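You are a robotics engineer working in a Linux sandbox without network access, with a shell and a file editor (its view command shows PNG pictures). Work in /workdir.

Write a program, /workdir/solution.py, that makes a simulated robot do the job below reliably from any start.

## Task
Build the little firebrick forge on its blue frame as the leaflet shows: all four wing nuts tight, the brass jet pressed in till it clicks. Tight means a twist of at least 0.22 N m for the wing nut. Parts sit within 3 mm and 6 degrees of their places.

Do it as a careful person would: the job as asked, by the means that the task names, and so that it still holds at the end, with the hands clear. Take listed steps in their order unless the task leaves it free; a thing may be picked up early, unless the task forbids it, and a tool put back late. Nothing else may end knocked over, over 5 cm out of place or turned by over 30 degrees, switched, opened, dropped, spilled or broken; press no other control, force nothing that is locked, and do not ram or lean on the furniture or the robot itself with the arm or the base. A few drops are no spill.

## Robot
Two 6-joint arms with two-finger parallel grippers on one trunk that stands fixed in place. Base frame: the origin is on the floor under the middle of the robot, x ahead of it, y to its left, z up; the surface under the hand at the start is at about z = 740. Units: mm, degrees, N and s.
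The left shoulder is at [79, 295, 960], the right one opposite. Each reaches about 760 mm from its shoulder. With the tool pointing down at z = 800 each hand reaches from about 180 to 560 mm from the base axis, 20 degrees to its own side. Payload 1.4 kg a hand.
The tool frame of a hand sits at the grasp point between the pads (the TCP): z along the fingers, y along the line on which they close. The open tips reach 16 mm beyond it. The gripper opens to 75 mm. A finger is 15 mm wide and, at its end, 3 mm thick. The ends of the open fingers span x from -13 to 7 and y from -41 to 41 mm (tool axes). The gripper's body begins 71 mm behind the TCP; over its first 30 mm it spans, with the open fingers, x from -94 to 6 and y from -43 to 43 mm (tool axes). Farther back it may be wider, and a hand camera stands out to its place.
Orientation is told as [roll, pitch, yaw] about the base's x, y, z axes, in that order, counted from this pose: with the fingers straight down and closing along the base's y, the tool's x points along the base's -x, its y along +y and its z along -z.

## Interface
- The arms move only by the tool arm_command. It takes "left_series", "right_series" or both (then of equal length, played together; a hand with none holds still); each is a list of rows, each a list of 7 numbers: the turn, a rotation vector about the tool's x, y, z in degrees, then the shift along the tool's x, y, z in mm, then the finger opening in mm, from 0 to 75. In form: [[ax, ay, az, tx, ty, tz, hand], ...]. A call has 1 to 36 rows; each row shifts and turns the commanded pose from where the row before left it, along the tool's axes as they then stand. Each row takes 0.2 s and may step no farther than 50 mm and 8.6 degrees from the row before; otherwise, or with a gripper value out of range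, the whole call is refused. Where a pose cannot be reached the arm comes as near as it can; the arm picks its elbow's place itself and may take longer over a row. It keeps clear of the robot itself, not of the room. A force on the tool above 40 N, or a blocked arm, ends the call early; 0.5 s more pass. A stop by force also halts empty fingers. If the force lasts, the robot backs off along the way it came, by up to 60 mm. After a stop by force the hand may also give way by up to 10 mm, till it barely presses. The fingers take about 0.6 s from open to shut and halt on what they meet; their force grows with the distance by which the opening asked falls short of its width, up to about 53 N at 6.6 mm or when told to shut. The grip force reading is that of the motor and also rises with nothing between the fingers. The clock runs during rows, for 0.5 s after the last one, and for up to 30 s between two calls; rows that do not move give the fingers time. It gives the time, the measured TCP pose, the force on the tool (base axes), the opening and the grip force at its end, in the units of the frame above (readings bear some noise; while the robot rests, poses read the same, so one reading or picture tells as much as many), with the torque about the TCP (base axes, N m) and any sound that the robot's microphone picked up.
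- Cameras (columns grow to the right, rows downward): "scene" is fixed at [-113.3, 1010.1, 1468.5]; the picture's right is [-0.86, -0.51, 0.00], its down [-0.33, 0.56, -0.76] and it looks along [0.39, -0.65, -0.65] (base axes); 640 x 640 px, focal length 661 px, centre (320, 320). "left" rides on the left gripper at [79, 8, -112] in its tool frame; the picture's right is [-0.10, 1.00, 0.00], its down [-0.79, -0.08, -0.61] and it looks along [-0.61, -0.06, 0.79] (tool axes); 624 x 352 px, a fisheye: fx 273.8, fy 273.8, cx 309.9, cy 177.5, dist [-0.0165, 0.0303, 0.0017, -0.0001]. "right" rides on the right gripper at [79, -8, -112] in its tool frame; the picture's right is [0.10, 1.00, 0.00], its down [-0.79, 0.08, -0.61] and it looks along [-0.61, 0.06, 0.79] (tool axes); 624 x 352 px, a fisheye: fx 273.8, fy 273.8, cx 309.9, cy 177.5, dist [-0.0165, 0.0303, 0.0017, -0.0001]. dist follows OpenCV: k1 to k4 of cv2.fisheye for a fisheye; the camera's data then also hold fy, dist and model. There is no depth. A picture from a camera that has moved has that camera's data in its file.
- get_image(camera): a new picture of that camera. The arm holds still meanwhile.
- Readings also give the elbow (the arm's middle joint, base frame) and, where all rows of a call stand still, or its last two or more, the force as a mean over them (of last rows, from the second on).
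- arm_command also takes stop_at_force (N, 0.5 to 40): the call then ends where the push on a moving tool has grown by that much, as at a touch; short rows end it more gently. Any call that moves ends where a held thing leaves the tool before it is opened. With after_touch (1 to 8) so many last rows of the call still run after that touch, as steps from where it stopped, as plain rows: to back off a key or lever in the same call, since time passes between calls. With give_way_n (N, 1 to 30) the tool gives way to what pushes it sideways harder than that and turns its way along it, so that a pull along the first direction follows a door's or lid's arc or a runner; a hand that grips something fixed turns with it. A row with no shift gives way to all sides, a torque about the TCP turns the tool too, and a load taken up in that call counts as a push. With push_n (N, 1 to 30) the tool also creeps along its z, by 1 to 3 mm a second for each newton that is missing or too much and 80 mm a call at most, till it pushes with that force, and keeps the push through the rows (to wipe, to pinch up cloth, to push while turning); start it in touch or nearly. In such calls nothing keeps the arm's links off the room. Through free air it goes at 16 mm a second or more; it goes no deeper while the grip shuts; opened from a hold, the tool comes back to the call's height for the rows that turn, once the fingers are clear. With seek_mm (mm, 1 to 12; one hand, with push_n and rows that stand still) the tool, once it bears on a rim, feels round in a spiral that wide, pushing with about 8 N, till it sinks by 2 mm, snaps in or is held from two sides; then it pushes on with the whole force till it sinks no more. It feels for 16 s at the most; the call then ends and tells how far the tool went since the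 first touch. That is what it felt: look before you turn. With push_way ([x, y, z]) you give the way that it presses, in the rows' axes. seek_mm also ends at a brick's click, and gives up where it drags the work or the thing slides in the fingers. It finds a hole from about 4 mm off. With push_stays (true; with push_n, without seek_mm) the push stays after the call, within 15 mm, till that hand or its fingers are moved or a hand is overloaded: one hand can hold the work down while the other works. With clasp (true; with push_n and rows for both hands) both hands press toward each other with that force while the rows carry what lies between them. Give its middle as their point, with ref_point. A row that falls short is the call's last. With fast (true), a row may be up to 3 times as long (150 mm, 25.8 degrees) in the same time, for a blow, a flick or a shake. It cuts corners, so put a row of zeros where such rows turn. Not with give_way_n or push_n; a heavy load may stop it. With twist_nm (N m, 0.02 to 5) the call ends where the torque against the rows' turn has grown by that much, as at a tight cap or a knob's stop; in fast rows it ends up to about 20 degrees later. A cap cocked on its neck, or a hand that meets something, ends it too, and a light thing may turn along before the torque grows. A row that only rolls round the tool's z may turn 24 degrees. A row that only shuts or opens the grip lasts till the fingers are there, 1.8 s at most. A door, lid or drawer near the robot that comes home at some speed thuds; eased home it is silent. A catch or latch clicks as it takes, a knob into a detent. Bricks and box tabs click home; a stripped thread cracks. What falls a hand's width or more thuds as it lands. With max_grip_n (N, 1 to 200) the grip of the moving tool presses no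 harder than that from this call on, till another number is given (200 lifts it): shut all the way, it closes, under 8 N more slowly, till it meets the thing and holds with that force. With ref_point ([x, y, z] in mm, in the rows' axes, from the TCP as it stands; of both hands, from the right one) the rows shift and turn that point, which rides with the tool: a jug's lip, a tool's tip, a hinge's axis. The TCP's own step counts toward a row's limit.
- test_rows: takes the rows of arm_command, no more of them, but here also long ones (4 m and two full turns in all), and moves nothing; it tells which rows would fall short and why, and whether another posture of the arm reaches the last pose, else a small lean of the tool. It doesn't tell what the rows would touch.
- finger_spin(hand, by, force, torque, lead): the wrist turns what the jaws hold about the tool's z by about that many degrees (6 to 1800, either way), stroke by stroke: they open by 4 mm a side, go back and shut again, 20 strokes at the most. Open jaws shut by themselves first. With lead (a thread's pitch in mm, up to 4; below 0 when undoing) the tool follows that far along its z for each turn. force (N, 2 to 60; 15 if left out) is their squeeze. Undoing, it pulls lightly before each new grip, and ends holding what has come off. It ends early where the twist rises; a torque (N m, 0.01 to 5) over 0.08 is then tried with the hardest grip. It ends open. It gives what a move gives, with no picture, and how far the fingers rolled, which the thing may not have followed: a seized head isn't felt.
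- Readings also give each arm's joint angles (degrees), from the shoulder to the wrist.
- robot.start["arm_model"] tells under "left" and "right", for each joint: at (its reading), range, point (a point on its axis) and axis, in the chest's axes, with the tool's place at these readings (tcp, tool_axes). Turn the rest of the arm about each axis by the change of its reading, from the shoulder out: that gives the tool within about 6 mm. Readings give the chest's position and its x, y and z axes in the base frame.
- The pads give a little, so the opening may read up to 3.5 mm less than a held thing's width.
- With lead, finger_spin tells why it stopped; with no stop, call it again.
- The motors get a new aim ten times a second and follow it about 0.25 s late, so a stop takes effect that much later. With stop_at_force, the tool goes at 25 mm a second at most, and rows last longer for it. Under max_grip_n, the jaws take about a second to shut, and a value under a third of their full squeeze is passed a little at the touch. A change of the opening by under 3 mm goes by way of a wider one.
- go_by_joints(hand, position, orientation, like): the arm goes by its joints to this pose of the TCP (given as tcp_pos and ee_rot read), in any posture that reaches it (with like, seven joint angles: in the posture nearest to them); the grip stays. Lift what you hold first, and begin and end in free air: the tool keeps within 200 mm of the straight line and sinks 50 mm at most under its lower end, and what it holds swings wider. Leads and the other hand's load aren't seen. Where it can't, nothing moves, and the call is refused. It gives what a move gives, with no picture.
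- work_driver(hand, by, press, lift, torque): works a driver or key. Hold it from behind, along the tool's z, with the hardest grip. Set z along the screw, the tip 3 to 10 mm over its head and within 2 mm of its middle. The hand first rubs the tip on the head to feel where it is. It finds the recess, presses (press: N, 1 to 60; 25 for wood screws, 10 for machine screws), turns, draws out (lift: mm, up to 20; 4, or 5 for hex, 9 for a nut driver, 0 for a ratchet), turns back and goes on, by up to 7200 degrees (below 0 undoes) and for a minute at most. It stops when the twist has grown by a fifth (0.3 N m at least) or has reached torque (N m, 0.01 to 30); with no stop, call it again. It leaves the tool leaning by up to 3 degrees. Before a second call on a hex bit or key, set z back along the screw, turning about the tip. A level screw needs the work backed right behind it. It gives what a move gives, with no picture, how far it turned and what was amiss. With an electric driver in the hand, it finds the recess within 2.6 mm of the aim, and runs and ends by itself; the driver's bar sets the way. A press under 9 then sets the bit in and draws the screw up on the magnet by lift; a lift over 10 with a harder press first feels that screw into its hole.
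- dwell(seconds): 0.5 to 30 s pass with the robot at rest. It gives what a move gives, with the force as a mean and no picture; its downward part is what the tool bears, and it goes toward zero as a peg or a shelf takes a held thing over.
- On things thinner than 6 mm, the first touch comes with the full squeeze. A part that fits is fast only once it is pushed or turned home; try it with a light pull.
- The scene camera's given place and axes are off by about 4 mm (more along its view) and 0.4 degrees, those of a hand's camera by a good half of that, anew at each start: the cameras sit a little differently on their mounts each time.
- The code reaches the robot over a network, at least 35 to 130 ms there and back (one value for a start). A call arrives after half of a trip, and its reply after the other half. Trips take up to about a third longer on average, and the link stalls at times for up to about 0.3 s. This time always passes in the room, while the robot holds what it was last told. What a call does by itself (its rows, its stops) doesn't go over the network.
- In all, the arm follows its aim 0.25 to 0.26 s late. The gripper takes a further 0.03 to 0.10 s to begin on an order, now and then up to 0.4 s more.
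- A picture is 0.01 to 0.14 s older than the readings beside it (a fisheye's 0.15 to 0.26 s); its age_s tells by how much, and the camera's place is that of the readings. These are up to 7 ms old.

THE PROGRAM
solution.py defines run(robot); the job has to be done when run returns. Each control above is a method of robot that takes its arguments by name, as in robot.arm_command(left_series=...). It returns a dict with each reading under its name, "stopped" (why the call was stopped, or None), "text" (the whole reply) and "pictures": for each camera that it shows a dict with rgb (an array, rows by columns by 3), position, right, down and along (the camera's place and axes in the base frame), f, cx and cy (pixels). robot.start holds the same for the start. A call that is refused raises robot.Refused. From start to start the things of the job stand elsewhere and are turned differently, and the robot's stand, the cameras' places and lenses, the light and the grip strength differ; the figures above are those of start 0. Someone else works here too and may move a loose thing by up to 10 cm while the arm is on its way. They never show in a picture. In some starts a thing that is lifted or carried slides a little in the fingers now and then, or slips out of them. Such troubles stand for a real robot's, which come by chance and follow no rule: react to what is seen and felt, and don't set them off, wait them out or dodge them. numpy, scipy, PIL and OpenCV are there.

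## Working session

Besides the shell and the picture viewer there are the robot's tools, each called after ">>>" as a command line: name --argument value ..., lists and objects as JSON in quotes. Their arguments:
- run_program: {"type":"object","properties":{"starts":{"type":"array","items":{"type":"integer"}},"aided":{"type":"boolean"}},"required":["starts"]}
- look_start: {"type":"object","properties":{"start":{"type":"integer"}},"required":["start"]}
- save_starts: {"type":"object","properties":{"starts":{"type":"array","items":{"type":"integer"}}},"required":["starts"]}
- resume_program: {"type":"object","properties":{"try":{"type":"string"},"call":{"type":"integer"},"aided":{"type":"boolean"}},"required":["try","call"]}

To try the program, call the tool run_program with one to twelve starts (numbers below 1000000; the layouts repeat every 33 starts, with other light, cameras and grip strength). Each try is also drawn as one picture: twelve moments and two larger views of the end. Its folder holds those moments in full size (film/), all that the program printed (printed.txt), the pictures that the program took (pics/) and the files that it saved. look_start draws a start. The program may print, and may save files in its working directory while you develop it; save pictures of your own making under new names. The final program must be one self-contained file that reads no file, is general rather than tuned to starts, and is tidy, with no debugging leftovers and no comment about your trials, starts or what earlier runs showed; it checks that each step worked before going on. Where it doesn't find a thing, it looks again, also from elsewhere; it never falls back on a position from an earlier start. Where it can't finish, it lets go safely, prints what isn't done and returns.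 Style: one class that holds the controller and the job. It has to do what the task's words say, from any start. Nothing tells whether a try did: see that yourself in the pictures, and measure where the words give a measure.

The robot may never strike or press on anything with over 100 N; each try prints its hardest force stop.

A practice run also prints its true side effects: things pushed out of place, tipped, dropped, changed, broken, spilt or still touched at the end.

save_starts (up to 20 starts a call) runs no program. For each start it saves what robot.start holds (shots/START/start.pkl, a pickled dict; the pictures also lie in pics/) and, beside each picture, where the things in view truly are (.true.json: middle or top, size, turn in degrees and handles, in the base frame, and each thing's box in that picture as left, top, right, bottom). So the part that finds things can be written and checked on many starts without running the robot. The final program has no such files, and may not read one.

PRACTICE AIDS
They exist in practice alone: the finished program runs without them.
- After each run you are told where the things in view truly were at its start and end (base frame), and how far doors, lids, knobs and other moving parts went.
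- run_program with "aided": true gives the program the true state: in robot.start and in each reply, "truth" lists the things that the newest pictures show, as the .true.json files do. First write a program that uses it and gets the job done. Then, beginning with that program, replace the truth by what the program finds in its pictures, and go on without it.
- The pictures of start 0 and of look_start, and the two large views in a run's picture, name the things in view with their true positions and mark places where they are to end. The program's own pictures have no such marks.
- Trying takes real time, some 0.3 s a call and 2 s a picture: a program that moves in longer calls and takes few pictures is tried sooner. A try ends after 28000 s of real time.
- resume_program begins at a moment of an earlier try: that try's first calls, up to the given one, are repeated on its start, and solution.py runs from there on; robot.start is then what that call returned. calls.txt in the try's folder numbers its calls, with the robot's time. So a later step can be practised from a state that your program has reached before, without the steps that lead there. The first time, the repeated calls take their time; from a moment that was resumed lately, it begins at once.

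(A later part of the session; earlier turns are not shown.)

```bash
cd /workdir && cat src/a_geom.py src/b_shapes.py src/c_parts.py
```

```text
"""Builds the firebrick forge with two soft arms and their hand cameras.

The arms' readings are off by several degrees, so one Kalman filter estimates the errors of both
arms together with the poses of all parts, by fitting the parts' edges in every picture.
Lengths are in mm and joint angles in degrees; a pose is a 4 x 4 matrix.
"""
import itertools
from types import SimpleNamespace

import cv2
import numpy as np

cv2.setNumThreads(1)

HANDS = ('left', 'right')
EX, EY, EZ = np.eye(3)
DEG = np.pi / 180
Record = type('Record', (SimpleNamespace,), dict(__eq__=object.__eq__, __hash__=object.__hash__))


# ---------------------------------------------------------------- poses

def norm(v):
    return np.sqrt((np.asarray(v) ** 2).sum(-1))


def unit(v):
    return v / (norm(v)[..., None] + 1e-12)


def wrap(angle, period=360):
    return (angle + period / 2) % period - period / 2


def shift(x=0., y=0., z=0.):
    T = np.tile(np.eye(4), np.broadcast(x, y, z).shape + (1, 1))
    T[..., 0, 3], T[..., 1, 3], T[..., 2, 3] = x, y, z
    return T


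def turn(axis, angle):
    """Turn by angle (one or many) about the axis 'x', 'y' or 'z'."""
    i = ('xyz'.index(axis) + 1) % 3
    j = (i + 1) % 3
    c, s = np.cos(np.radians(angle)), np.sin(np.radians(angle))
    T = np.tile(np.eye(4), np.shape(angle) + (1, 1))
    T[..., i, i], T[..., i, j], T[..., j, i], T[..., j, j] = c, -s, s, c
    return T


def inverse(T):
    out = np.array(T)
    out[..., :3, :3] = np.swapaxes(T[..., :3, :3], -1, -2)
    out[..., :3, 3] = -(out[..., :3, :3] @ T[..., :3, 3:])[..., 0]
    return out


def apply(T, points):
    """The points as moved by one pose, or by each of a stack of poses."""
    if T.ndim == 2:
        return points @ T[:3, :3].T + T[:3, 3]
    return points @ np.swapaxes(T[..., :3, :3], -1, -2) + T[..., None, :3, 3]


def motion(step):
    """The pose given by a shift and a rotation vector in radians."""
    T = shift(*step[:3])
    T[:3, :3] = cv2.Rodrigues(np.array(step[3:], float))[0]
    return T


def step_between(A, B):
    """Shift and rotation vector, in A's axes, that lead from pose A to pose B."""
    D = inverse(A) @ B
    return np.r_[D[:3, 3], cv2.Rodrigues(D[:3, :3])[0].ravel()]


def skew(v):
    return np.array([[0, -v[2], v[1]], [v[2], 0, -v[0]], [-v[1], v[0], 0]])


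def adjoint(T):
    """Carries a small motion from T's own axes into the axes that T is given in."""
    A = np.zeros((6, 6))
    A[:3, :3] = A[3:, 3:] = T[:3, :3]
    A[:3, 3:] = skew(T[:3, 3]) @ T[:3, :3]
    return A


def heading(T):
    return np.degrees(np.arctan2(T[1, 0] - T[0, 1], T[0, 0] + T[1, 1]))


def lean(T):
    return np.degrees(np.arccos(np.clip(T[2, 2], -1, 1)))


def line(A, B, pace=10.):
    """Poses on the straight way from A (left out) to B, at most pace apart."""
    step = step_between(A, B)
    n = int(max(norm(step[:3]), 250 * norm(step[3:])) / pace) + 1
    return np.array([A @ motion(step * k / n) for k in range(1, n + 1)])


def course(*corners):
    """Shifts along a way that leads from nought through these corners."""
    corners = shift(*np.transpose([(0, 0, 0), *corners]))
    return np.vstack([corners[:1], *(line(A, B, 14.) for A, B in zip(corners, corners[1:]))])


# ---------------------------------------------------------------- the arms

DOWN = np.diag([-1., 1., -1., 1.])
SHOULDER, UPPER_ARM, FOREARM, WRIST_LINK = 20., 264., (245., 60.), 74.
WRIST_TO_TCP = shift(-44., 0, -166.3) @ DOWN
JOINT_LOW = np.array([-100., -60., 8., -81., -81., -116.])
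JOINT_HIGH = np.array([100., 118., 175., 82., 81., 116.])
STIFFNESS = np.array([80., 80., 80., 40., 10., 10.]) * DEG      # N m per degree
FRICTION = np.array([.25, .9, .4, .3, .35, .35])                # degrees that a moving joint trails


def link_poses(base, q):
    q = np.moveaxis(np.asarray(q, float), -1, 0)
    links = [shift(*base) @ turn('z', q[0])]
    for link in (shift(SHOULDER) @ turn('y', q[1]),
                 shift(z=UPPER_ARM) @ turn('y', q[2] - 90),
                 shift(FOREARM[0], 0, FOREARM[1]) @ turn('y', q[3] - 90),
                 shift(z=-WRIST_LINK) @ turn('x', q[4]),
                 turn('z', q[5])):
        links.append(links[-1] @ link)
    return links


def forward(base, q, joints=False):
    """Tool poses at the joint angles q; with joints, also a point on each axis and the axes."""
    links = link_poses(base, q)
    tool = links[-1] @ WRIST_TO_TCP
    if not joints:
        return tool
    points = np.stack([T[..., :3, 3] for T in links], -2)
    axes = np.stack([T[..., :3, k] for T, k in zip(links, (2, 1, 1, 1, 0, 2))], -2)
    return tool, points, axes


def backward(base, T):
    """Joint angles for tool poses, and by how many degrees they keep off the nearest limit."""
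    W = T @ inverse(WRIST_TO_TCP)
    x, y, z = np.moveaxis(W[..., :3, 3] - base, -1, 0)
    bearing = np.degrees(np.arctan2(y, x))
    M = turn('z', -bearing) @ W
    pitch = np.arctan2(M[..., 0, 2], M[..., 2, 2])
    out = np.hypot(x, y) - SHOULDER + WRIST_LINK * np.sin(pitch)
    up = z + WRIST_LINK * np.cos(pitch)
    forearm = np.hypot(*FOREARM)
    cos_bend = (out ** 2 + up ** 2 - UPPER_ARM ** 2 - forearm ** 2) / (2 * UPPER_ARM * forearm)
    bend = np.arccos(np.clip(cos_bend, -1, 1))
    inner = np.arctan2(forearm * np.sin(bend), UPPER_ARM + forearm * np.cos(bend))
    shoulder = np.degrees(np.arctan2(out, up) - inner)
    elbow = np.degrees(bend + np.arctan2(FOREARM[1], FOREARM[0]))
    q = np.stack([bearing, shoulder, elbow, np.degrees(pitch) + 180 - shoulder - elbow,
                  -np.degrees(np.arcsin(np.clip(M[..., 1, 2], -1, 1))),
                  np.degrees(np.arctan2(M[..., 1, 0], M[..., 1, 1]))], -1)
    spare = np.minimum(q - JOINT_LOW, JOINT_HIGH - q).min(-1)
    return q, np.minimum(spare, (np.degrees(bend) - 12) / 2)


def jacobian(base, q):
    """Motion of the tool, in its own axes, for one degree at each joint."""
    T, points, axes = forward(base, q, joints=True)
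    R = T[:3, :3]
    return np.vstack([(np.cross(axes, T[:3, 3] - points) @ R).T, (axes @ R).T]) * DEG


def joint_torques(base, q, point, force):
    """Torques in N m that a force at a point puts on the joints."""
    _, points, axes = forward(base, q, joints=True)
    return (np.cross(point - points, force) * axes).sum(1) / 1000


def own_weight_torques(base, q):
    T, points, axes = forward(base, q, joints=True)
    masses = ((1.3, points[1:3].mean(0)), (1., points[2:4].mean(0)),
              (.45, points[4] + 40 * axes[4]), (.4, points[5] + 35 * T[:3, 2]),
              (.6, points[5] + 75 * T[:3, 2]))
    torques = np.zeros(6)
    for n, (mass, centre) in enumerate(masses, 2):
        arm = centre - points[:n]
        torques[:n] += mass * 9.81e-3 * (arm[:, 0] * axes[:n, 1] - arm[:, 1] * axes[:n, 0])
    return torques


def tool_pose(base, bearing, reach, z, tilt=0., roll=0.):
    """A tool pose told from the arm's first axis; tilt leans the fingers outward."""
    return (shift(base[0], base[1], z) @ turn('z', bearing) @ shift(reach)
            @ turn('y', -tilt) @ turn('z', roll) @ DOWN)


def eased(path, pace, least=2):
    """Joint angles for each row on a way through the path, with a soft start and end."""
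    poses = forward((0, 0, 0), path)
    steps = np.array([step_between(A, B) for A, B in zip(poses, poses[1:])])
    costs = np.r_[0, np.cumsum(np.maximum(norm(steps[:, :3]) / pace,
                                          norm(steps[:, 3:]) / DEG / min(pace / 2, 8.2)) + 1e-9)]
    for rows in itertools.count(least):
        speeds = np.minimum(np.minimum(np.arange(rows), np.arange(rows)[::-1]) * .35 + .2, 1)
        if speeds.sum() > costs[-1]:
            marks = np.cumsum(speeds) / speeds.sum() * costs[-1]
            return np.array([np.interp(marks, costs, angles) for angles in np.transpose(path)]).T


def cheapest_way(costs):
    """The nodes on the cheapest way from node 0 to node 1, or None."""
    left = np.where(np.arange(len(costs)) == 1, 0, np.inf)
    for _ in range(5):
        left = np.minimum(left, (costs + left).min(1))
    way = [0]
    while way[-1] != 1 and left[0] < np.inf:
        way.append(int((costs[way[-1]] + left).argmin()))
    return way if len(way) > 1 else None


# ---------------------------------------------------------------- shapes
# A solid is a row: round or not, z from, z to, then middle x, y and half sizes x, y at both ends.

def block(x, y, z, top=None):
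    """A box over the ranges x, y and z; top gives other x and y ranges for its end at z[1]."""
    ends = [[(a[0] + a[1]) / 2, (b[0] + b[1]) / 2, abs(a[1] - a[0]) / 2, abs(b[1] - b[0]) / 2]
            for a, b in ((x, y), top or (x, y))]
    return [[0, *z, *ends[0], *ends[1]]]


def cuboid(length, width, height):
    return block((-length / 2, length / 2), (-width / 2, width / 2), (0, height))


def lathe(*profile, x=0., y=0.):
    """A turned body; the profile lists (radius, z)."""
    return [[1, z0, z1, x, y, r0, r0, x, y, r1, r1]
            for (r0, z0), (r1, z1) in zip(profile, profile[1:]) if z1 > z0]


def circle(radius, z, x=0., y=0.):
    a = np.linspace(0, 2 * np.pi, 41)
    return np.c_[x + radius * np.cos(a), y + radius * np.sin(a), np.full(len(a), z)]


def creases(solid):
    """The sharp edges of a solid, as lines through points."""
    ends = ((solid[1], *solid[3:7]), (solid[2], *solid[7:11]))
    if solid[0]:
        return [circle(r, z, x, y) for z, x, y, r, _ in ends]
    corners = ((1, 1), (-1, 1), (-1, -1), (1, -1), (1, 1))
    rims = [np.array([(x + i * a, y + j * b, z) for i, j in corners]) for z, x, y, a, b in ends]
    return rims + [np.array(pair) for pair in zip(rims[0][:4], rims[1][:4])]


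def beads(path, spacing):
    """Evenly spread points on a line, each with the piece of line that it stands for."""
    out = []
    for a, b in zip(path[:-1], path[1:]):
        n = max(int(norm(b - a) / spacing), 1)
        out.append(np.c_[a + (np.arange(n)[:, None] + .5) / n * (b - a),
                         np.tile((b - a) / n, (n, 1))])
    return np.vstack(out)


def shape(*pieces, marks=(), outline=None, spacing=1., **facts):
    """Pieces are (colour, solids); marks are further edges; outline replaces the solids' edges."""
    solids = np.array([solid for _, part in pieces for solid in part], float)
    colours = np.array([list(COLOURS).index(colour) for colour, part in pieces for _ in part])
    paths = [(colours[0], np.array(path, float)) for path in (outline or marks)]
    if not outline:
        paths += [(c, path) for c, solid in zip(colours, solids) for path in creases(solid)]
    paths = {path.tobytes(): (c, beads(path, spacing)) for c, path in paths}.values()
    edges = np.vstack([np.c_[found, np.full(len(found), c)] for c, found in paths])
    corners = [np.vstack(creases(solid)) for solid in solids]
    middles = np.array([(c.min(0) + c.max(0)) / 2 for c in corners])
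    low, high = np.vstack(corners).min(0), np.vstack(corners).max(0)
    wires = [path for solid in solids for path in creases(solid)]
    wires += [path for solid in solids if solid[0] for path in np.stack(creases(solid), 1)[::5]]
    return Record(solids=solids, colours=colours, edges=edges, middles=middles, low=low, high=high,
                  radii=np.array([norm(c - m).max() for c, m in zip(corners, middles)]),
                  centre=(low + high) / 2, radius=norm(high - low) / 2,
                  hull=thinned(np.vstack([beads(path, spacing)[:, :3] for path in wires]),
                               5 * spacing), **facts)


def thinned(points, spacing):
    """Some of the points, the outermost first, so that none is farther than spacing from them."""
    gap = norm(points - points.mean(0)) + 1e4
    chosen = []
    while gap.max() > spacing:
        chosen.append(points[gap.argmax()])
        gap = np.minimum(gap, norm(points - chosen[-1]))
    return np.array(chosen)


def section(solids, z):
    """Middle and half sizes of the solids at the heights z."""
    part = np.clip((z - solids[..., 1]) / (solids[..., 2] - solids[..., 1]), 0, 1)[..., None]
    cut = solids[..., 3:7] + part * (solids[..., 7:] - solids[..., 3:7])
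    return cut[..., :2], cut[..., 2:]


def distance(solids, points):
    """Distance of the points from the nearest of the solids, below zero inside."""
    nearest = np.inf
    for solid in solids:
        middle, half = section(solid, points[..., 2])
        off = np.abs(points[..., :2] - middle)
        if solid[0]:
            side = norm(off) - half[..., 0]
        else:
            side = norm(np.maximum(off - half, 0)) + np.minimum((off - half).max(-1), 0)
        end = np.maximum(solid[1] - points[..., 2], points[..., 2] - solid[2])
        nearest = np.minimum(nearest, np.hypot(np.maximum(side, 0), np.maximum(end, 0))
                             + np.minimum(np.maximum(side, end), 0))
    return nearest


def pierces(solids, a, b, grow):
    """Whether each stretch from a to b runs through its solid, grown by that much."""
    rise = b[:, 2] - a[:, 2] + 1e-9
    cuts = np.sort([(solids[:, 1] - grow - a[:, 2]) / rise,
                    (solids[:, 2] + grow - a[:, 2]) / rise], 0).clip(0, 1)
    ends = a + cuts[..., None] * (b - a)
    middle, half = section(solids, ends[..., 2])
    off, half = ends[..., :2] - middle, half + grow[:, None]
    over = np.concatenate([off - half, -off - half], -1)
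    crossing = over[0] / (over[0] - over[1] + 1e-9)
    in_box = (~(over > 0).all(0).any(1) & (np.where(over[0] > 0, crossing, 0).max(1)
                                           < np.where(over[1] > 0, crossing, 1).min(1)))
    way, widening = off[1] - off[0], half[1, :, 0] - half[0, :, 0]
    square = (way ** 2).sum(1) - widening ** 2
    slope = (way * off[0]).sum(1) - widening * half[0, :, 0]
    part = np.where(square > 1e-9, -slope / np.maximum(square, 1e-9), square + 2 * slope < 0)
    part = part.clip(0, 1)
    in_cone = norm(off[0] + part[:, None] * way) < half[0, :, 0] + part * widening
    return (cuts[0] < cuts[1]) & np.where(solids[:, 0] > 0, in_cone, in_box)


def hidden(points, bodies):
    """Which points lie behind any of the bodies (shape, pose, growth), seen from the origin."""
    out = np.zeros(len(points), bool)
    counts = [len(form.solids) for form, _, _ in bodies]
    poses = np.repeat([T for _, T, _ in bodies], counts, 0)
    grow = np.repeat([g for _, _, g in bodies], counts)
    solids, middles, radii = (np.concatenate([getattr(form, name) for form, _, _ in bodies])
                              for name in ('solids', 'middles', 'radii'))
    middles = apply(poses, middles[:, None])[:, 0]
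    along = (unit(points) @ middles.T).clip(0, None)
    ray, k = np.nonzero(((middles ** 2).sum(1) - along ** 2 < (radii + 2 * np.abs(grow)) ** 2)
                        & (along - radii < norm(points)[:, None]))
    back = inverse(poses)[k]
    ends = apply(back, points[ray, None])[:, 0]
    out[ray[pierces(solids[k], back[:, :3, 3], ends, grow[k])]] = True
    return out


def contours(form, eye):
    """The edges of a shape, with the outlines of its round solids as seen from the eye."""
    found = [form.edges]
    for (is_round, z0, z1, x, y, r0, *_, r1), colour in zip(form.solids, form.colours):
        if not is_round:
            continue
        cosine = (r0 + (r1 - r0) * (eye[2] - z0) / (z1 - z0)) / (norm(eye[:2] - (x, y)) + 1e-9)
        for side in (1, -1) if abs(cosine) < 1 else ():
            a = np.arctan2(eye[1] - y, eye[0] - x) + side * np.arccos(cosine)
            ends = [(x + r * np.cos(a), y + r * np.sin(a), z) for r, z in ((r0, z0), (r1, z1))]
            points = beads(np.array(ends), 1.)
            found.append(np.c_[points, np.full(len(points), colour)])
    return np.vstack(found)


def gaps(form, poses, other, pose, far):
    """Distance between a shape at each of the poses and another shape, told up to far."""
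    between = inverse(pose) @ poses
    out = np.full(len(poses), far)
    near = np.flatnonzero(distance(other.solids, apply(between, form.centre[None]))[:, 0]
                          < form.radius + far)
    if len(near):
        out[near] = np.minimum(
            distance(other.solids, apply(between[near], form.hull)).min(1),
            distance(form.solids, apply(inverse(between[near]), other.hull)).min(1))
    return np.minimum(out, far)


# ---------------------------------------------------------------- the parts

# A tone is brightness, redness and blueness: logarithms, taken against the table's wood.
# A colour is how common it is, how much it scatters, and its tones from shade to full light.
COLOURS = {
    'wood': (4, 1, [(-1, .02, 0), (0, 0, 0), (.3, -.01, 0)]),
    'pale': (1, 1, [(-.4, -.07, .06), (.1, -.09, .09), (.9, -.16, .18), (.6, -.19, .25)]),
    'orange': (1, 1.1, [(-.7, .19, -.07), (-.3, .15, 0), (.3, .07, .07), (.75, .03, .11)]),
    'blue': (1, 2, [(-1.2, -.4, .45), (-.2, -.42, .48), (.3, -.42, .48)]),
    'grey': (1, 1.1, [(-.8, -.06, .13), (-.1, -.13, .24), (.3, -.17, .29), (.9, -.19, .3)]),
    'red': (1, 3, [(-1.8, .68, 0), (0, .56, .15)]),
    'brass': (1, 2.2, [(-1, .22, -.75), (-.45, .12, -.6), (0, .05, -.42), (.7, -.06, -.35)]),
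    'teak': (2, 1, [(-.6, .11, -.1), (-.1, .07, -.04), (.2, .06, -.04)]),
    'black': (1, 1.5, [(-2, 0, .1), (-1.2, .02, .08), (-.75, -.08, .2)]),
}
TABLE_Z, TABLE_DEPTH, TABLE_LENGTH = 740., 710., 1310.
PLATE_TOP, STUD_TOP = 20., 164.
STUDS = [(x, y) for y in (55., -55.) for x in (82., -82.)]

# period: the turn after which a shape looks the same; heights: where its colour is looked for.
SHAPES = {
    'frame': shape(('blue', block((-95.2, 95.2), (-90.1, 90.1), (15.6, PLATE_TOP))
                    + block((76, 78.7), (-85.6, 85.6), (PLATE_TOP, 26.5))
                    + block((-78.7, -76), (-85.6, 85.6), (PLATE_TOP, 26.5))
                    + block((-77.5, 77.5), (84.2, 86.6), (PLATE_TOP, 38.8))),
                   ('grey', [lathe((3.9, PLATE_TOP), (3.9, STUD_TOP), x=x, y=y)[0]
                             for x, y in STUDS]),
                   spacing=2., period=360, heights=(18, 35), weight=19),
    'leaflet': shape(('pale', block((-2.6, 154), (-211, 211), (0, 266.8), ((151.1, 154), (-211, 211)))),
                     outline=[[(0, -211.3, 4.7), (151, -211.3, 266.8), (151, 211.3, 266.8),
                               (0, 211.3, 4.7), (0, -211.3, 4.7)]], spacing=4., period=360),
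    'flat': shape(('pale', cuboid(150, 55, 32)),
                  spacing=1.5, period=180, heights=(10, 30), weight=1.6),
    'bored': shape(('pale', cuboid(150, 55, 32)), marks=[circle(15.3, 32)],
                   spacing=1.5, period=180, heights=(10, 30), weight=1.5),
    'long': shape(('orange', cuboid(165, 38, 57)),
                  spacing=1.5, period=180, heights=(8, 54), weight=2.1),
    'short': shape(('orange', cuboid(70, 38, 56)),
                   spacing=1.5, period=180, heights=(8, 53), weight=.9),
    'bar': shape(('grey', cuboid(194.6, 24.7, 10)), marks=[circle(5, 10, 82), circle(5, 10, -82)],
                 spacing=1.5, period=180, heights=(7,), weight=3.6),
    'bell': shape(('red', lathe((14.8, 0), (14.8, 21), (24.9, 36), (24.9, 50.2))),
                  marks=[circle(21.9, 50.2)], period=0, heights=(10, 46), weight=.5),
    'nozzle': shape(('grey', lathe((14.6, 0), (14.6, 25.7), (20.1, 25.7), (20.1, 29.3),
                                   (14, 29.3), (14, 46.7))),
                    marks=[circle(11.2, 46.7)], period=0, heights=(10, 27, 43), weight=1.),
    'pipe': shape(('black', lathe((10.5, 0), (10.5, 85))), marks=[circle(7.7, 85)],
                  period=0, heights=(8, 42, 77), weight=1.),
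    'rest': shape(('teak', cuboid(110, 49.6, 12) + lathe((9, 12), (9, 28), x=-30)
                   + lathe((9, 12), (9, 28), x=30)), period=180, heights=(10,)),
    'jet': shape(('brass', lathe((2.7, 0), (2.7, 12.3), (7.7, 12.3), (7.7, 28.2),
                                 (3.3, 28.2), (3.3, 42.4))),
                 spacing=.7, period=0, heights=(6, 21, 38), weight=.3),
    'nut': shape(('grey', lathe((7, 0), (7, 9.2))
                  + block((6, 10), (-1.6, 1.6), (3, 16), top=((13, 18), (-1.6, 1.6)))
                  + block((-10, -6), (-1.6, 1.6), (3, 16), top=((-18, -13), (-1.6, 1.6)))),
                 marks=[circle(4.1, 9.2)], spacing=.7, period=180, heights=(7.5, 14.5), weight=.15),
}
COUNTS = {kind: {'flat': 5, 'long': 2, 'bar': 2, 'nut': 4}.get(kind, 1) for kind in SHAPES}


def place(kind, x, y, z, depth, *entry, gap=0.):
    """A place in the frame's axes. A part comes in by the corners of entry, the last one first,
    and goes depth deep between guides, onto a stud or into a socket. A brick is set down gap
    beside its place, to leave room for a finger, and is then pushed home."""
    return Record(kind=kind, pose=shift(x, y, z) @ turn('z', 90 * (kind == 'long')),
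                  depth=depth, entry=np.array(entry or [(0, 0, depth + 18)]), gap=gap)


PLACES = [place('flat', 0, 55.3, 20, 7, (0, -3, 13), (0, -41, 15), gap=-1),
          place('flat', 0, 0, 20, 7, (0, -3, 14), (0, -3, 42), gap=-10.5),
          place('flat', 0, -55.3, 20, 7, (0, -3, 14), (0, -14, 42), gap=-10.5),
          place('long', 56, 0, 52, 0, (0, 0, 7), (-16, 0, 16)),
          place('long', -56, 0, 52, 0, (0, 0, 7), (16, 0, 16), (20, 0, 66)),
          place('short', 0, 63.5, 52, 57), place('bored', 0, 0, 109, 0),
          place('flat', 0, 55.3, 109, 0, (0, 0, 9), (0, 30, 14), gap=10.5),
          place('flat', 0, -55.3, 109, 0, (0, 0, 9), (0, -30, 14), gap=-10.5),
          place('bar', 0, 55, 141, 23), place('bar', 0, -55, 141, 23),
          *[place('nut', x, y, 151, 13) for x, y in STUDS],
          place('nozzle', 0, 0, 115.3, 25.7), place('pipe', 0, 0, 144, 18),
          place('bell', 0, 0, 209, 20), place('jet', 0, 0, 247, 12.3)]
FORGE = shape(('blue', cuboid(200, 180, 170) + lathe((25, 170), (25, 290))), spacing=3.)

# Sections of a finger in the tool's axes: z, far x, near x, inner y, outer y.
FINGER = np.array([(-64, -94, 8, 2.8, 26), (-53, -94, 8, 2.8, 26), (-35.3, -54, 7.3, 2.8, 16.8),
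                   (-12.3, -30.3, 6.8, .7, 7.7), (.7, -18, 6.5, -.1, 5.5), (16.5, -4.9, 6.2, 0, 2.9)])


def finger(side):
    cuts = FINGER * (1, 1, 1, side, side)
    solids = [block(a[1:3], a[3:], (a[0], b[0]), top=(b[1:3], b[3:]))[0]
              for a, b in zip(cuts, cuts[1:])]
    z, far, near, inner, outer = cuts[2:].T
    return shape(('black', solids), outline=[[*zip(far, inner, z), (near[-1], 0, z[-1]),
                                              *np.c_[near, outer, z][::-1]]])


FINGERS = {side: finger(side) for side in (1, -1)}
PALM = shape(('black', block((-96, 12), (-45, 45), (-90, -62)) + lathe((30, -200), (30, -90), x=-44)),
             spacing=3.)
CAMERA_ARM = shape(('black', block((-16, 72), (-12, 12), (-127, -117))
                    + block((71, 99), (-19, 19), (-134, -106))), spacing=3.)
ARM_LINKS = [shape(('black', solids), spacing=10.) for solids in (
    lathe((45, -90), (45, 300)),
    block((-45, 280), (-40, 40), (-35, 100)),
    block((-35, 95), (-40, 40), (-110, 35)))]
CAMERA = {'left': motion([79.3, 7.6, -111.3, *np.radians([-28.44, -31.38, 91.78])]),
          'right': motion([79.3, -7.6, -111.3, *np.radians([-30.56, -27.72, 81.11])])}
TRUNK = shape(('black', block((-90, 152), (-460, 460), (825, 892)) + lathe((50, 892), (70, 1500), x=-20)
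               + lathe((55, 892), (55, 1020), x=60, y=300) + lathe((55, 892), (55, 1020), x=60, y=-300)),
              spacing=30.)
SLAB = shape(('wood', block((-2e3, 2e3), (-2e3, 2e3), (-2e3, 0))), spacing=1e3)

FINGERTIP = np.array([.6, 0, 16.5])


def holds(width, rise, heights, tilts, alongs=(0,), every=180):
    """Ways to hold a part: where the fingertips are on it, and how the hand leans."""
    height, tilt, along = np.array(list(itertools.product(heights, tilts, alongs)), float).T
    poses = (shift(along, 0, height + 5.6 * np.abs(np.sin(tilt * DEG))) @ turn('y', -tilt) @ DOWN
             @ shift(*-FINGERTIP))
    return Record(width=width, rise=rise, way=course(rise * EZ), poses=poses,
                  headings=turn('z', np.arange(0, 360, every)),
                  merits=-((tilt - 15) / 22) ** 2 - (along / 25) ** 2 - (height - heights[0]) / 4)


BRICK_TILTS, BRICK_SPOTS = range(-26, 65, 9), (-64, -48, -36, -24, -12, 0, 16, 32)
ROUND_TILTS = (0, 10, 20, 28, 36, 44, 52, 60, 68)
HOLDS = {
    'flat': holds(55, 30, (16, 22.5), BRICK_TILTS, BRICK_SPOTS),
    'bored': holds(55, 30, (16,), BRICK_TILTS, BRICK_SPOTS),
    'long': holds(38, 34, (35, 43), BRICK_TILTS, BRICK_SPOTS),
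    'short': holds(38, 32, (36, 42), BRICK_TILTS, (-22, -11, 0, 12)),
    'bar': holds(24.7, 26, (2.2,), range(-16, 33, 8)),
    'nut': holds(14, 32, (2,), (-14, -6, 4, 14, 22, 30, 40)),
    'push': holds(0, 28, (17,), BRICK_TILTS),
    'stud': holds(8, 46, (132,), ROUND_TILTS, every=20),
    'nozzle': holds(28, 32, (32,), ROUND_TILTS, every=20),
    'pipe': holds(21, 46, (55,), ROUND_TILTS, every=20),
    'bell': holds(49.8, 34, (33,), ROUND_TILTS, every=20),
    'jet': holds(15, 44, (15.5,), ROUND_TILTS, every=20),
}
```

```bash
cd /workdir && cat src/d_pictures.py src/e_filter.py
```

```text
# ---------------------------------------------------------------- pictures

LIGHT = ((np.arange(256) / 255) ** 1.5).astype(np.float32)
TONE_AXES = np.float32([[1 / 3, 1, 0], [1 / 3, -1, -1], [1 / 3, 0, 1]])
TONE_CELLS = 40
TONE_LOW, TONE_STEP = np.float32([-2, -.6, -.75]), np.float32([.085, .033, .037])


def colour_table():
    """For each colour and each cell of tones, the chance that the tone belongs to the colour."""
    tones = TONE_LOW + TONE_STEP * np.indices([TONE_CELLS] * 3).reshape(3, -1).T
    chances = []
    for weight, scatter, knots in COLOURS.values():
        best = 0
        for tone in beads(np.array(knots), .1)[:, :3]:
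            wide = scatter * (1 + max(-tone[0], 0))
            off = (((tones - tone) / (.16, .025 * wide, .035 * wide)) ** 2).sum(1)
            best = np.maximum(best, weight * (1 + off / 8) ** -5.5 / wide)
        chances.append(best)
    rivals = np.full((len(COLOURS),) * 2, .1)
    rivals[0] = rivals[:, 0] = rivals[np.diag_indices(len(COLOURS))] = 1
    return np.float32(chances / (rivals @ chances + 1e-4))


CHANCES = colour_table()


def colour_chance(view, colour, pixels):
    return CHANCES[colour, sample(view.tones, pixels, cv2.INTER_NEAREST)]


def make_lens(picture):
    angles = np.linspace(0, 1.6, 800)
    bent = angles * np.polyval([*picture['dist'][::-1], 1], angles ** 2)
    return Record(focal=np.array([picture['f'], picture['fy']]), angles=angles, bent=bent,
                  centre=np.array([picture['cx'], picture['cy']]),
                  size=np.array(picture['rgb'].shape[1::-1]))


def project(lens, points):
    off_axis = np.hypot(points[..., 0], points[..., 1]) + 1e-9
    bent = np.interp(np.arctan2(off_axis, points[..., 2]), lens.angles, lens.bent)
    return points[..., :2] * (bent / off_axis)[..., None] * lens.focal + lens.centre


def rays(lens, pixels):
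    flat = (pixels - lens.centre) / lens.focal
    angle = np.interp(norm(flat), lens.bent, lens.angles)[..., None]
    return np.concatenate([unit(flat) * np.sin(angle), np.cos(angle)], -1)


def in_picture(lens, pixels):
    off = pixels - (lens.size - 1) / 2
    return (np.abs(off) < lens.size / 2 - 4).all(-1) & (norm(off) < lens.size[0] / 2 - 8)


def sample(image, pixels, method=cv2.INTER_LINEAR):
    return cv2.remap(image, pixels.astype(np.float32), None, method,
                     borderMode=cv2.BORDER_REPLICATE)


def visible_edges(lens, form, M, others):
    """Points on those edges that show of a shape whose pose in the camera's axes is M."""
    edges = contours(form, inverse(M)[:3, 3])
    pixels = project(lens, apply(M, edges[:, :3]))
    along = project(lens, apply(M, edges[:, :3] + edges[:, 3:6])) - pixels
    length = norm(along) * in_picture(lens, pixels)
    keep = np.flatnonzero(np.diff(np.cumsum(length) // max(1.5, length.sum() / 450), prepend=0))
    keep = keep[~hidden(apply(M, edges[keep, :3]), [(form, M, -.1)] + others)]
    edges, pixels, along = edges[keep], pixels[keep], unit(along[keep])
    across = np.c_[-along[:, 1], along[:, 0]]
    beside = np.abs(across @ pixels.T - (across * pixels).sum(1)[:, None])
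    ahead = np.abs(along @ pixels.T - (along * pixels).sum(1)[:, None])
    crowded = ((beside > .6) & (beside < 2.2) & (ahead < max(1., length.sum() / 800))
               & (np.abs(along @ along.T) > .9)).any(1)
    sides = 3000 * rays(lens, np.vstack([pixels + 1.2 * across, pixels - 1.2 * across]))
    covered = hidden(sides, [(form, M, 0.)]).reshape(2, -1).astype(int)
    points = apply(M, edges[:, :3])
    gain = np.stack([((project(lens, points + .01 * axis) - pixels) * across).sum(1) / .01
                     for axis in M[:3, :3].T], 1)
    return Record(points=edges[:, :3], pixels=pixels, across=across,
                  inward=covered[0] - covered[1], crowded=crowded,
                  colours=edges[:, 6].astype(int), gain=np.c_[gain, np.cross(edges[:, :3], gain)])


def edge_candidates(view, edges, reach):
    """Steps in the picture across each edge point: how far off they lie and how well they suit."""
    steps = np.arange(-reach - 2., reach + 2.1, .5)
    pixels = edges.pixels[:, None] + steps[:, None] * edges.across[:, None]
    along = edges.across[:, None, ::-1] * (1, -1)
    light = cv2.LUT(view.rgb, LIGHT)
    profile = sum(sample(light, pixels + k * along, cv2.INTER_CUBIC) for k in (-1, 0, 1)) / 3
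    slope = norm(profile[:, 2:] - profile[:, :-2])[:, 2:-2]
    before, here, after = slope[:, :-2], slope[:, 1:-1], slope[:, 2:]
    offsets = steps[4:-4] + .25 * (before - after) / np.minimum(before - 2 * here + after, -1e-9)
    contrast = 1.5 * here / (norm(profile[:, 4:-4]) + .03)
    worth = ((here > before) & (here >= after)) * np.clip((contrast - .04) / .16, 0, 1)
    own = colour_chance(view, edges.colours[:, None], pixels)
    ahead, behind = own[:, 8:], own[:, :-8]
    inward = edges.inward[:, None]
    inside, outside = np.where(inward > 0, ahead, behind), np.where(inward > 0, behind, ahead)
    worth *= .2 + .8 * np.where(inward == 0, .5 * np.maximum(ahead, behind),
                                inside * (1 - .6 * outside))
    best = np.argsort(-worth, 1)[:, :min(2 + reach // 3, 6)]
    return np.take_along_axis(offsets, best, 1), np.take_along_axis(worth, best, 1)


def fit_edges(view, form, M, prior, others):
    """Fits a shape to the picture, starting from the pose M with the covariance prior.

    Gives the small motion found, the information that the picture holds about it, and the share
    of the edges that were met; or None if too little of the shape is in view.
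    """
    step, stiffness = np.zeros(6), np.linalg.inv(prior)
    for attempt in range(4):
        edges = visible_edges(view.lens, form, M @ motion(step), others)
        if len(edges.pixels) < 12:
            return None
        gain = edges.gain
        trust = np.where(edges.crowded, .3, 1) / (1 + len(gain) / 30)
        spread = .5 if attempt else np.percentile(((gain @ prior) * gain).sum(1), 80) ** .5
        offsets, worth = edge_candidates(view, edges, int(min(3 * spread + 2, 30)))
        starts = np.random.default_rng(0).normal(size=(int(min(5 * spread ** 2, 150)), 6))
        tries = step + np.vstack([np.zeros(6), starts @ np.linalg.cholesky(prior).T])
        for width in np.geomspace(np.clip(.6 * spread, .9, 4), .6, 8 if spread > 1 else 4):
            misses = offsets - ((tries - step) @ gain.T)[..., None]
            chance = worth * np.exp(-.5 * (misses / width) ** 2)
            total = chance.sum(2)
            weight = trust * total / (total + .08) / (.6 * width) ** 2
            wanted = (chance * offsets).sum(2) / (total + 1e-9) + gain @ step
            scores = (2 * np.log1p(total / .08) @ trust
                      - .5 * ((tries @ stiffness) * tries).sum(1))
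            best = np.argsort(-scores)[:int(.65 * len(scores)) + 2]
            information = (gain.T * weight[best, None]) @ gain
            pull = (weight * wanted)[best] @ gain
            tries = np.linalg.solve(information + stiffness, pull[..., None])[..., 0]
        moved = np.abs(gain @ (tries[0] - step)).max()
        step = tries[0]
        if moved < 1.:
            break
    met = np.average((total / (total + .08))[best[0]],
                     weights=trust * np.where(edges.inward, 1, .3))
    inside = edges.pixels + 1.5 * edges.inward[:, None] * edges.across
    filled = colour_chance(view, edges.colours[:, None], inside[:, None]).mean()
    return Record(filled=filled, step=step, information=information[0], pull=pull[0], met=met,
                  count=len(gain), good=met > .45 and step @ stiffness @ step < 40)


# ---------------------------------------------------------------- charts of the table

CELL = 3.


def grid(xs, ys):
    return np.dstack(np.meshgrid(np.arange(*xs, CELL), np.arange(*ys, CELL), TABLE_Z,
                                 indexing='ij'))


def uncovered(view, bodies):
    """A mask, of a quarter of the picture's size, of what these bodies leave in sight."""
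    pixels = np.mgrid[:view.lens.size[0]:4, :view.lens.size[1]:4].T
    covered = hidden(3000 * rays(view.lens, pixels.reshape(-1, 2)), bodies)
    return np.float32(in_picture(view.lens, pixels) & ~covered.reshape(pixels.shape[:2]))


def chart(views, colour, points):
    """How well the colour shows at these points in all views, the near ones counting most."""
    total, weights = 0, .03
    for view in views:
        local = apply(inverse(view.camera), points)
        pixels = project(view.lens, local)
        weight = sample(view.free, pixels / 4) * (400 / norm(local)) ** 3
        total = total + weight * (colour_chance(view, colour, pixels) - .3)
        weights = weights + weight
    return np.float32(total / weights + .3)


def match(views, form, stance, points):
    """For each point on the table, how well a shape in this stance fits there, and its turn."""
    hull = apply(stance, form.hull)
    span = CELL * (norm(hull[:, :2]).max() // CELL + 4)
    around = grid((-span, span + 1), (-span, span + 1)) * (1, 1, 0)
    heights = form.heights if lean(stance) < 1 else hull[:, 2].max() * np.array([.3, .7])
    charts = [chart(views, form.colours[0], points + z * EZ) for z in heights]
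    period = form.period if lean(stance) < 1 else 360
    best, yaws = np.full(points.shape[:2], -1.), np.zeros(points.shape[:2])
    for yaw in np.arange(0, period or 1, min(900 / span, 20)):
        kernels = []
        for z in heights:
            gap = distance(form.solids, apply(inverse(turn('z', yaw) @ stance), around + z * EZ))
            kernels.append([np.clip(.5 - gap / CELL, 0, 1), np.abs(gap - 7) < 4])
        kernels = np.float32(kernels) / np.sum(kernels, (0, 2, 3), keepdims=True)
        score = sum(cv2.filter2D(c, -1, inside - .7 * ring) for c, (inside, ring)
                    in zip(charts, kernels))
        yaws[score > best], best = yaw, np.maximum(best, score)
    return best, yaws


def end_of_wood(places, share):
    """Where the wood ends on the way along these places."""
    gone = np.convolve(share < .25, np.ones(4), 'valid') == 4
    return places[gone.argmax() if gone.any() else -1]


# ---------------------------------------------------------------- the robot and its job

# An arm's errors: joint offsets, joint give under load, shift and lean of its foot, shift and
# turn of its camera, and the joints' play at the moment.
OFFSET, GIVE, FOOT, MOUNT, PLAY = (slice(6 * k, 6 * k + 6) for k in range(5))
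USUAL_ERRORS = np.r_[0, .5, 0, 0, 0, 0, 0, .04, .03, .48, .97, .9,
                     0, 0, 2, .1 * DEG, -.95 * DEG, 0, np.zeros(12)]
ERROR_SPREAD = np.r_[.45, .45, .55, 2.4, 1.3, 3, 0, .02, .04, .1, .15, .2,
                     3, 3, 3, .15 * DEG, .35 * DEG, 0, 1.6, 1.6, 2.5, [.25 * DEG] * 3,
                     .1, .05, .05, .06, .08, .08]
ERROR_CAUSES = np.diag(ERROR_SPREAD)
ERROR_CAUSES[[12, 13], [3, 4]] = ERROR_SPREAD[3:5] * (4.2, -1.5)
TRAIL = np.array([.55, 0, 0, .05, .22, .2])     # share of a joint's lag that its link adds


def spread(across, up, tilt, yaw):
    """Covariance of a pose, from its spreads in mm and degrees."""
    return np.diag(np.square([across, across, up, tilt * DEG, tilt * DEG, yaw * DEG]))


PICTURE_NOISE = spread(.08, .08, .04, .04)
SHOVE = spread(3, .05, .03, 3)
SLIP = np.diag(np.square([4, .3, 4, 2 * DEG, 8 * DEG, 2 * DEG]))

# Where the left and the right hand look from: bearing, reach, tilt and roll.
SURVEY = [((0, 215, 0, 0), (0, 215, 0, 0)), ((-50, 250, 0, 0), (-4, 330, 4, -70)),
          ((-38, 410, 11, -20), (-4, 440, 15, -50)), ((-12, 440, 15, 50), (8, 440, 15, 45)),
          ((25, 410, 11, 20), (40, 410, 11, 20)), ((50, 260, 0, 0), (50, 250, 0, 0)),
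          ((8, 330, 4, 80), (14, 330, 4, -85))]


class Setback(Exception):
    """A step did not work out."""


class ForgeBuilder:
    """Controls both arms, keeps track of all parts and builds the forge."""

    def __init__(self, robot):
        self.robot = robot
        self.things, self.views, self.built = [], [], []
        self.dice, self.whim = np.random.default_rng(0), 0.
        self.table = Record(front=300., right=-450., back=850., left=550.)
        self.covariance = np.kron(np.eye(2), ERROR_CAUSES @ ERROR_CAUSES.T)
        self.arms = []
        for k, hand in enumerate(HANDS):
            points = robot.start['arm_model'][hand]['point']
            base = np.round(robot.start['chest position']) + (*points[0][:2], points[1][2])
            self.arms.append(Record(
                kind='arm', hand=hand, side=1 - 2 * k, base=base, errors=USUAL_ERRORS.copy(),
                slots=np.arange(30) + 30 * k, held=None, q=None, wood=None, burden=0.))
        for arm in self.arms:
            arm.aim = self.read_pose(robot.start, arm)
            arm.grip = min(robot.start[arm.hand + '_opening'], 75)
        self.take_readings(robot.start)

    # ------------------------------------------------------------ the filter

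    @staticmethod
    def read_pose(reply, arm):
        roll, pitch, yaw = reply[arm.hand + '_ee_rot']
        return (shift(*reply[arm.hand + '_tcp_pos'])
                @ turn('z', yaw) @ turn('y', pitch) @ turn('x', roll) @ DOWN)

    def take_readings(self, reply):
        self.reply = reply
        for arm in self.arms:
            s = arm.side
            q = np.delete(reply[arm.hand + '_joint angles'], 2) * (-s, 1, 1, 1, s, s)
            q[4] -= 90 * s
            weights = np.repeat([.03 / .12, .03 / (.06 * DEG)], 3)
            J = jacobian(arm.base, q) * weights[:, None]
            rest = step_between(forward(arm.base, q), self.read_pose(reply, arm)) * weights
            q += np.linalg.solve(J.T @ J + np.eye(6), J.T @ rest)
            if arm.q is not None:
                self.forget_play(arm, np.abs(q - arm.q))
            arm.q, arm.opening = q, reply[arm.hand + '_opening']
            arm.lag = backward(arm.base, arm.aim)[0] - q
            self.refresh(arm)

    def forget_play(self, arm, travel):
        """The farther a joint has moved, the less is known of its play."""
        kept, slots = np.exp(-travel / .3), arm.slots[PLAY]
        arm.errors[PLAY] *= kept
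        self.covariance[slots] *= kept[:, None]
        self.covariance[:, slots] *= kept
        self.covariance[slots, slots] += (1 - kept ** 2) * ERROR_SPREAD[PLAY] ** 2

    @staticmethod
    def load_torques(arm, q):
        centre, weight = FINGERTIP, arm.burden
        if arm.held:
            form = SHAPES[arm.held.kind]
            centre, weight = apply(arm.held.pose, form.centre), form.weight + arm.burden
        return joint_torques(arm.base, q, apply(forward(arm.base, q), centre), -weight * EZ)

    def strain(self, arm):
        """How far the joints trail their command because of friction or of a touch."""
        return arm.lag + self.load_torques(arm, arm.q) / STIFFNESS

    @staticmethod
    def foot(arm):
        return shift(*arm.base) @ motion(arm.errors[FOOT]) @ shift(*-arm.base)

    def refresh(self, arm):
        """Works out where the tool truly is, and how that depends on the arm's errors."""
        load, strain = self.load_torques(arm, arm.q), self.strain(arm)
        touch = (np.clip(strain, -1.5 * FRICTION, 1.5 * FRICTION) - strain) * STIFFNESS
        torques = own_weight_torques(arm.base, arm.q) + load + touch
        q = (arm.q + arm.errors[OFFSET] + arm.errors[GIVE] * torques + arm.errors[PLAY]
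             - TRAIL * np.clip(strain, -FRICTION, FRICTION))
        arm.tool = self.foot(arm) @ forward(arm.base, q)
        J = jacobian(arm.base, q)
        arm.gain = np.hstack([J, J * torques, adjoint(inverse(arm.tool) @ shift(*arm.base)),
                              np.zeros((6, 6)), J])

    def where(self, body):
        """The pose of a thing, or of an arm's tool, in the base frame."""
        if body.kind == 'arm':
            return body.tool
        return self.where(body.parent) @ body.pose if body.parent else body.pose

    def gain(self, body):
        """How a body moves, in its own axes, with each number of the filter."""
        G = np.zeros((6, len(self.covariance)))
        if body is None:
            return G
        G[:, body.slots] = body.gain if body.kind == 'arm' else np.eye(6)
        if body.kind != 'arm':
            G += adjoint(inverse(body.pose)) @ self.gain(body.parent)
        return G

    def camera(self, arm):
        mount = CAMERA[arm.hand] @ motion(arm.errors[MOUNT])
        G = adjoint(inverse(mount)) @ self.gain(arm)
        G[:, arm.slots[MOUNT]] = np.eye(6)
        return arm.tool @ mount, G

    def learn(self, G, information, pull, noise=PICTURE_NOISE):
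        """Takes in a measurement of the motion G x state, given in information form."""
        shared = self.covariance @ G.T
        damping = np.linalg.inv(np.eye(6) + information @ (G @ shared + noise))
        change = shared @ damping @ pull
        self.covariance -= shared @ damping @ information @ shared.T
        self.covariance = (self.covariance + self.covariance.T) / 2
        for arm in self.arms:
            arm.errors += change[arm.slots]
            arm.tool = arm.tool @ motion(arm.gain @ change[arm.slots])
        for thing in self.things:
            thing.pose = thing.pose @ motion(change[thing.slots])

    def add_thing(self, kind, pose, doubt):
        taken = [thing.slots[0] for thing in self.things]
        first = next(k for k in itertools.count(60, 6) if k not in taken)
        thing = Record(kind=kind, slots=first + np.arange(6), fitted=False)
        self.covariance = np.pad(self.covariance, (0, max(first + 6 - len(self.covariance), 0)))
        self.things.append(thing)
        self.put(thing, pose, doubt)
        return thing

    def put(self, thing, pose, doubt, parent=None):
        """Forgets where a thing was and takes it to be at this pose on its parent."""
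        thing.pose, thing.parent, thing.misses = pose, parent, 0
        self.covariance[thing.slots] = self.covariance[:, thing.slots] = 0
        self.unsettle(thing, doubt)

    def unsettle(self, thing, doubt):
        """Adds doubt about a thing: in the tool's axes if it is held, else in the base's."""
        level = shift(*SHAPES[thing.kind].centre)
        level[:3, :3] = self.where(thing)[:3, :3].T
        A = adjoint(inverse(thing.pose) @ shift(z=10) if thing.parent in self.arms else level)
        self.covariance[np.ix_(thing.slots, thing.slots)] += A @ doubt @ A.T

    def attach(self, thing, parent):
        """From now on the thing moves with the parent: an arm, another thing or None."""
        pose = inverse(self.where(parent)) @ self.where(thing) if parent else self.where(thing)
        G = self.gain(thing) - adjoint(inverse(pose)) @ self.gain(parent)
        self.covariance[thing.slots] = G @ self.covariance
        self.covariance[:, thing.slots] = self.covariance @ G.T
        thing.pose, thing.parent = pose, parent

    # ------------------------------------------------------------ seeing

    def other(self, arm):
        return self.arms[arm is self.arms[0]]

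    @staticmethod
    def hand_bodies(tool, opening):
        return [(PALM, tool)] + [(FINGERS[s], tool @ shift(y=s * opening / 2)) for s in FINGERS]

    def arm_bodies(self, arm):
        """The shapes that an arm is made of, each with its pose."""
        return (self.hand_bodies(arm.tool, arm.opening) + [(CAMERA_ARM, arm.tool)]
                + list(zip(ARM_LINKS, link_poses(arm.base, arm.q)[1:4])))

    def make_view(self, arm, picture):
        """A picture together with the robot's state and the colours as against the table's."""
        camera = self.camera(arm)[0]
        view = Record(arm=arm, rgb=np.ascontiguousarray(picture['rgb']), lens=make_lens(picture),
                      reply=self.reply, aims=[a.aim for a in self.arms])
        self.place_view(view)
        pixels = np.mgrid[:view.lens.size[0]:8, :view.lens.size[1]:8].reshape(2, -1).T
        pixels = pixels[in_picture(view.lens, pixels)]
        ways = rays(view.lens, pixels)
        spots = ways * ((TABLE_Z - camera[2, 3]) / np.minimum(ways @ camera[2, :3], -.01))[:, None]
        bare = (self.table_margin(apply(camera, spots)) > 0) & ~hidden(spots, self.blockers(view))
        logs = np.log(view.rgb + np.float32(6))
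        tones = cv2.blur(logs, (3, 3))[pixels[bare, 1], pixels[bare, 0]]
        if len(tones) > 40 or arm.wood is None:
            warmth = tones[:, 0] - tones[:, 2]
            wood = np.median(tones[warmth >= np.percentile(warmth, 60)], 0)
            for _ in range(3):
                likeness = np.exp(-.5 * norm((tones - wood) @ TONE_AXES / (.25, .04, .06)) ** 2)
                wood = np.average(tones, 0, likeness + 1e-9)
            arm.wood = wood if arm.wood is None else (arm.wood + wood) / 2
        cells = ((logs - np.float32(arm.wood)) @ TONE_AXES - TONE_LOW) / TONE_STEP
        view.tones = (np.rint(cells).clip(0, TONE_CELLS - 1)
                      @ np.float32([TONE_CELLS ** 2, TONE_CELLS, 1])).astype(np.uint16)
        return view

    def place_view(self, view):
        arm = view.arm
        view.camera = self.camera(arm)[0]
        view.robot = ([(*body, 1.) for body in self.hand_bodies(arm.tool, arm.opening)]
                      + [(*body, 5.) for body in self.arm_bodies(self.other(arm))])

    def table_margin(self, points):
        """How far the points lie inside the table's edges."""
        x, y, table = points[..., 0], points[..., 1], self.table
        return np.min([x - table.front, table.back - x, y - table.right, table.left - y], 0)

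    def blockers(self, view, but=None):
        """All that can hide something in this view, in the camera's axes."""
        bodies = view.robot + [(SHAPES[t.kind], self.where(t), -.8)
                               for t in self.things if t is not but]
        back = inverse(view.camera)
        return [(form, back @ T, grow) for form, T, grow in bodies]

    def sight_fingers(self, view):
        """Learns from the own fingers how the camera sits on the hand."""
        arm = view.arm
        for side, form in FINGERS.items():
            camera, G = self.camera(arm)
            finger_pose = shift(y=side * arm.opening / 2)
            M = inverse(camera) @ arm.tool @ finger_pose
            G = adjoint(inverse(finger_pose)) @ self.gain(arm) - adjoint(inverse(M)) @ G
            fit = fit_edges(view, form, M, G @ self.covariance @ G.T + 9 * PICTURE_NOISE, [])
            if fit and fit.met > .5:
                self.learn(G, fit.information, fit.pull, 9 * PICTURE_NOISE)

    def sight(self, view, thing, doubt=None, enough=.45):
        """Fits a thing in a view and learns from it. Gives the fit, or None if out of sight."""
        self.place_view(view)
        form, M = SHAPES[thing.kind], inverse(view.camera) @ self.where(thing)
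        middle = apply(M, form.centre)
        if norm(middle) > 18 * form.radius or middle[2] < -form.radius:
            return None
        G = self.gain(thing) - adjoint(inverse(M)) @ self.camera(view.arm)[1]
        before = self.covariance.copy()
        if doubt is not None:
            self.unsettle(thing, doubt)
        fit = fit_edges(view, form, M, G @ self.covariance @ G.T + PICTURE_NOISE,
                        self.blockers(view, thing))
        if fit:
            fit.good &= fit.met > enough
        if fit and fit.good:
            self.learn(G, fit.information, fit.pull)
        else:
            self.covariance = before
        return fit
```

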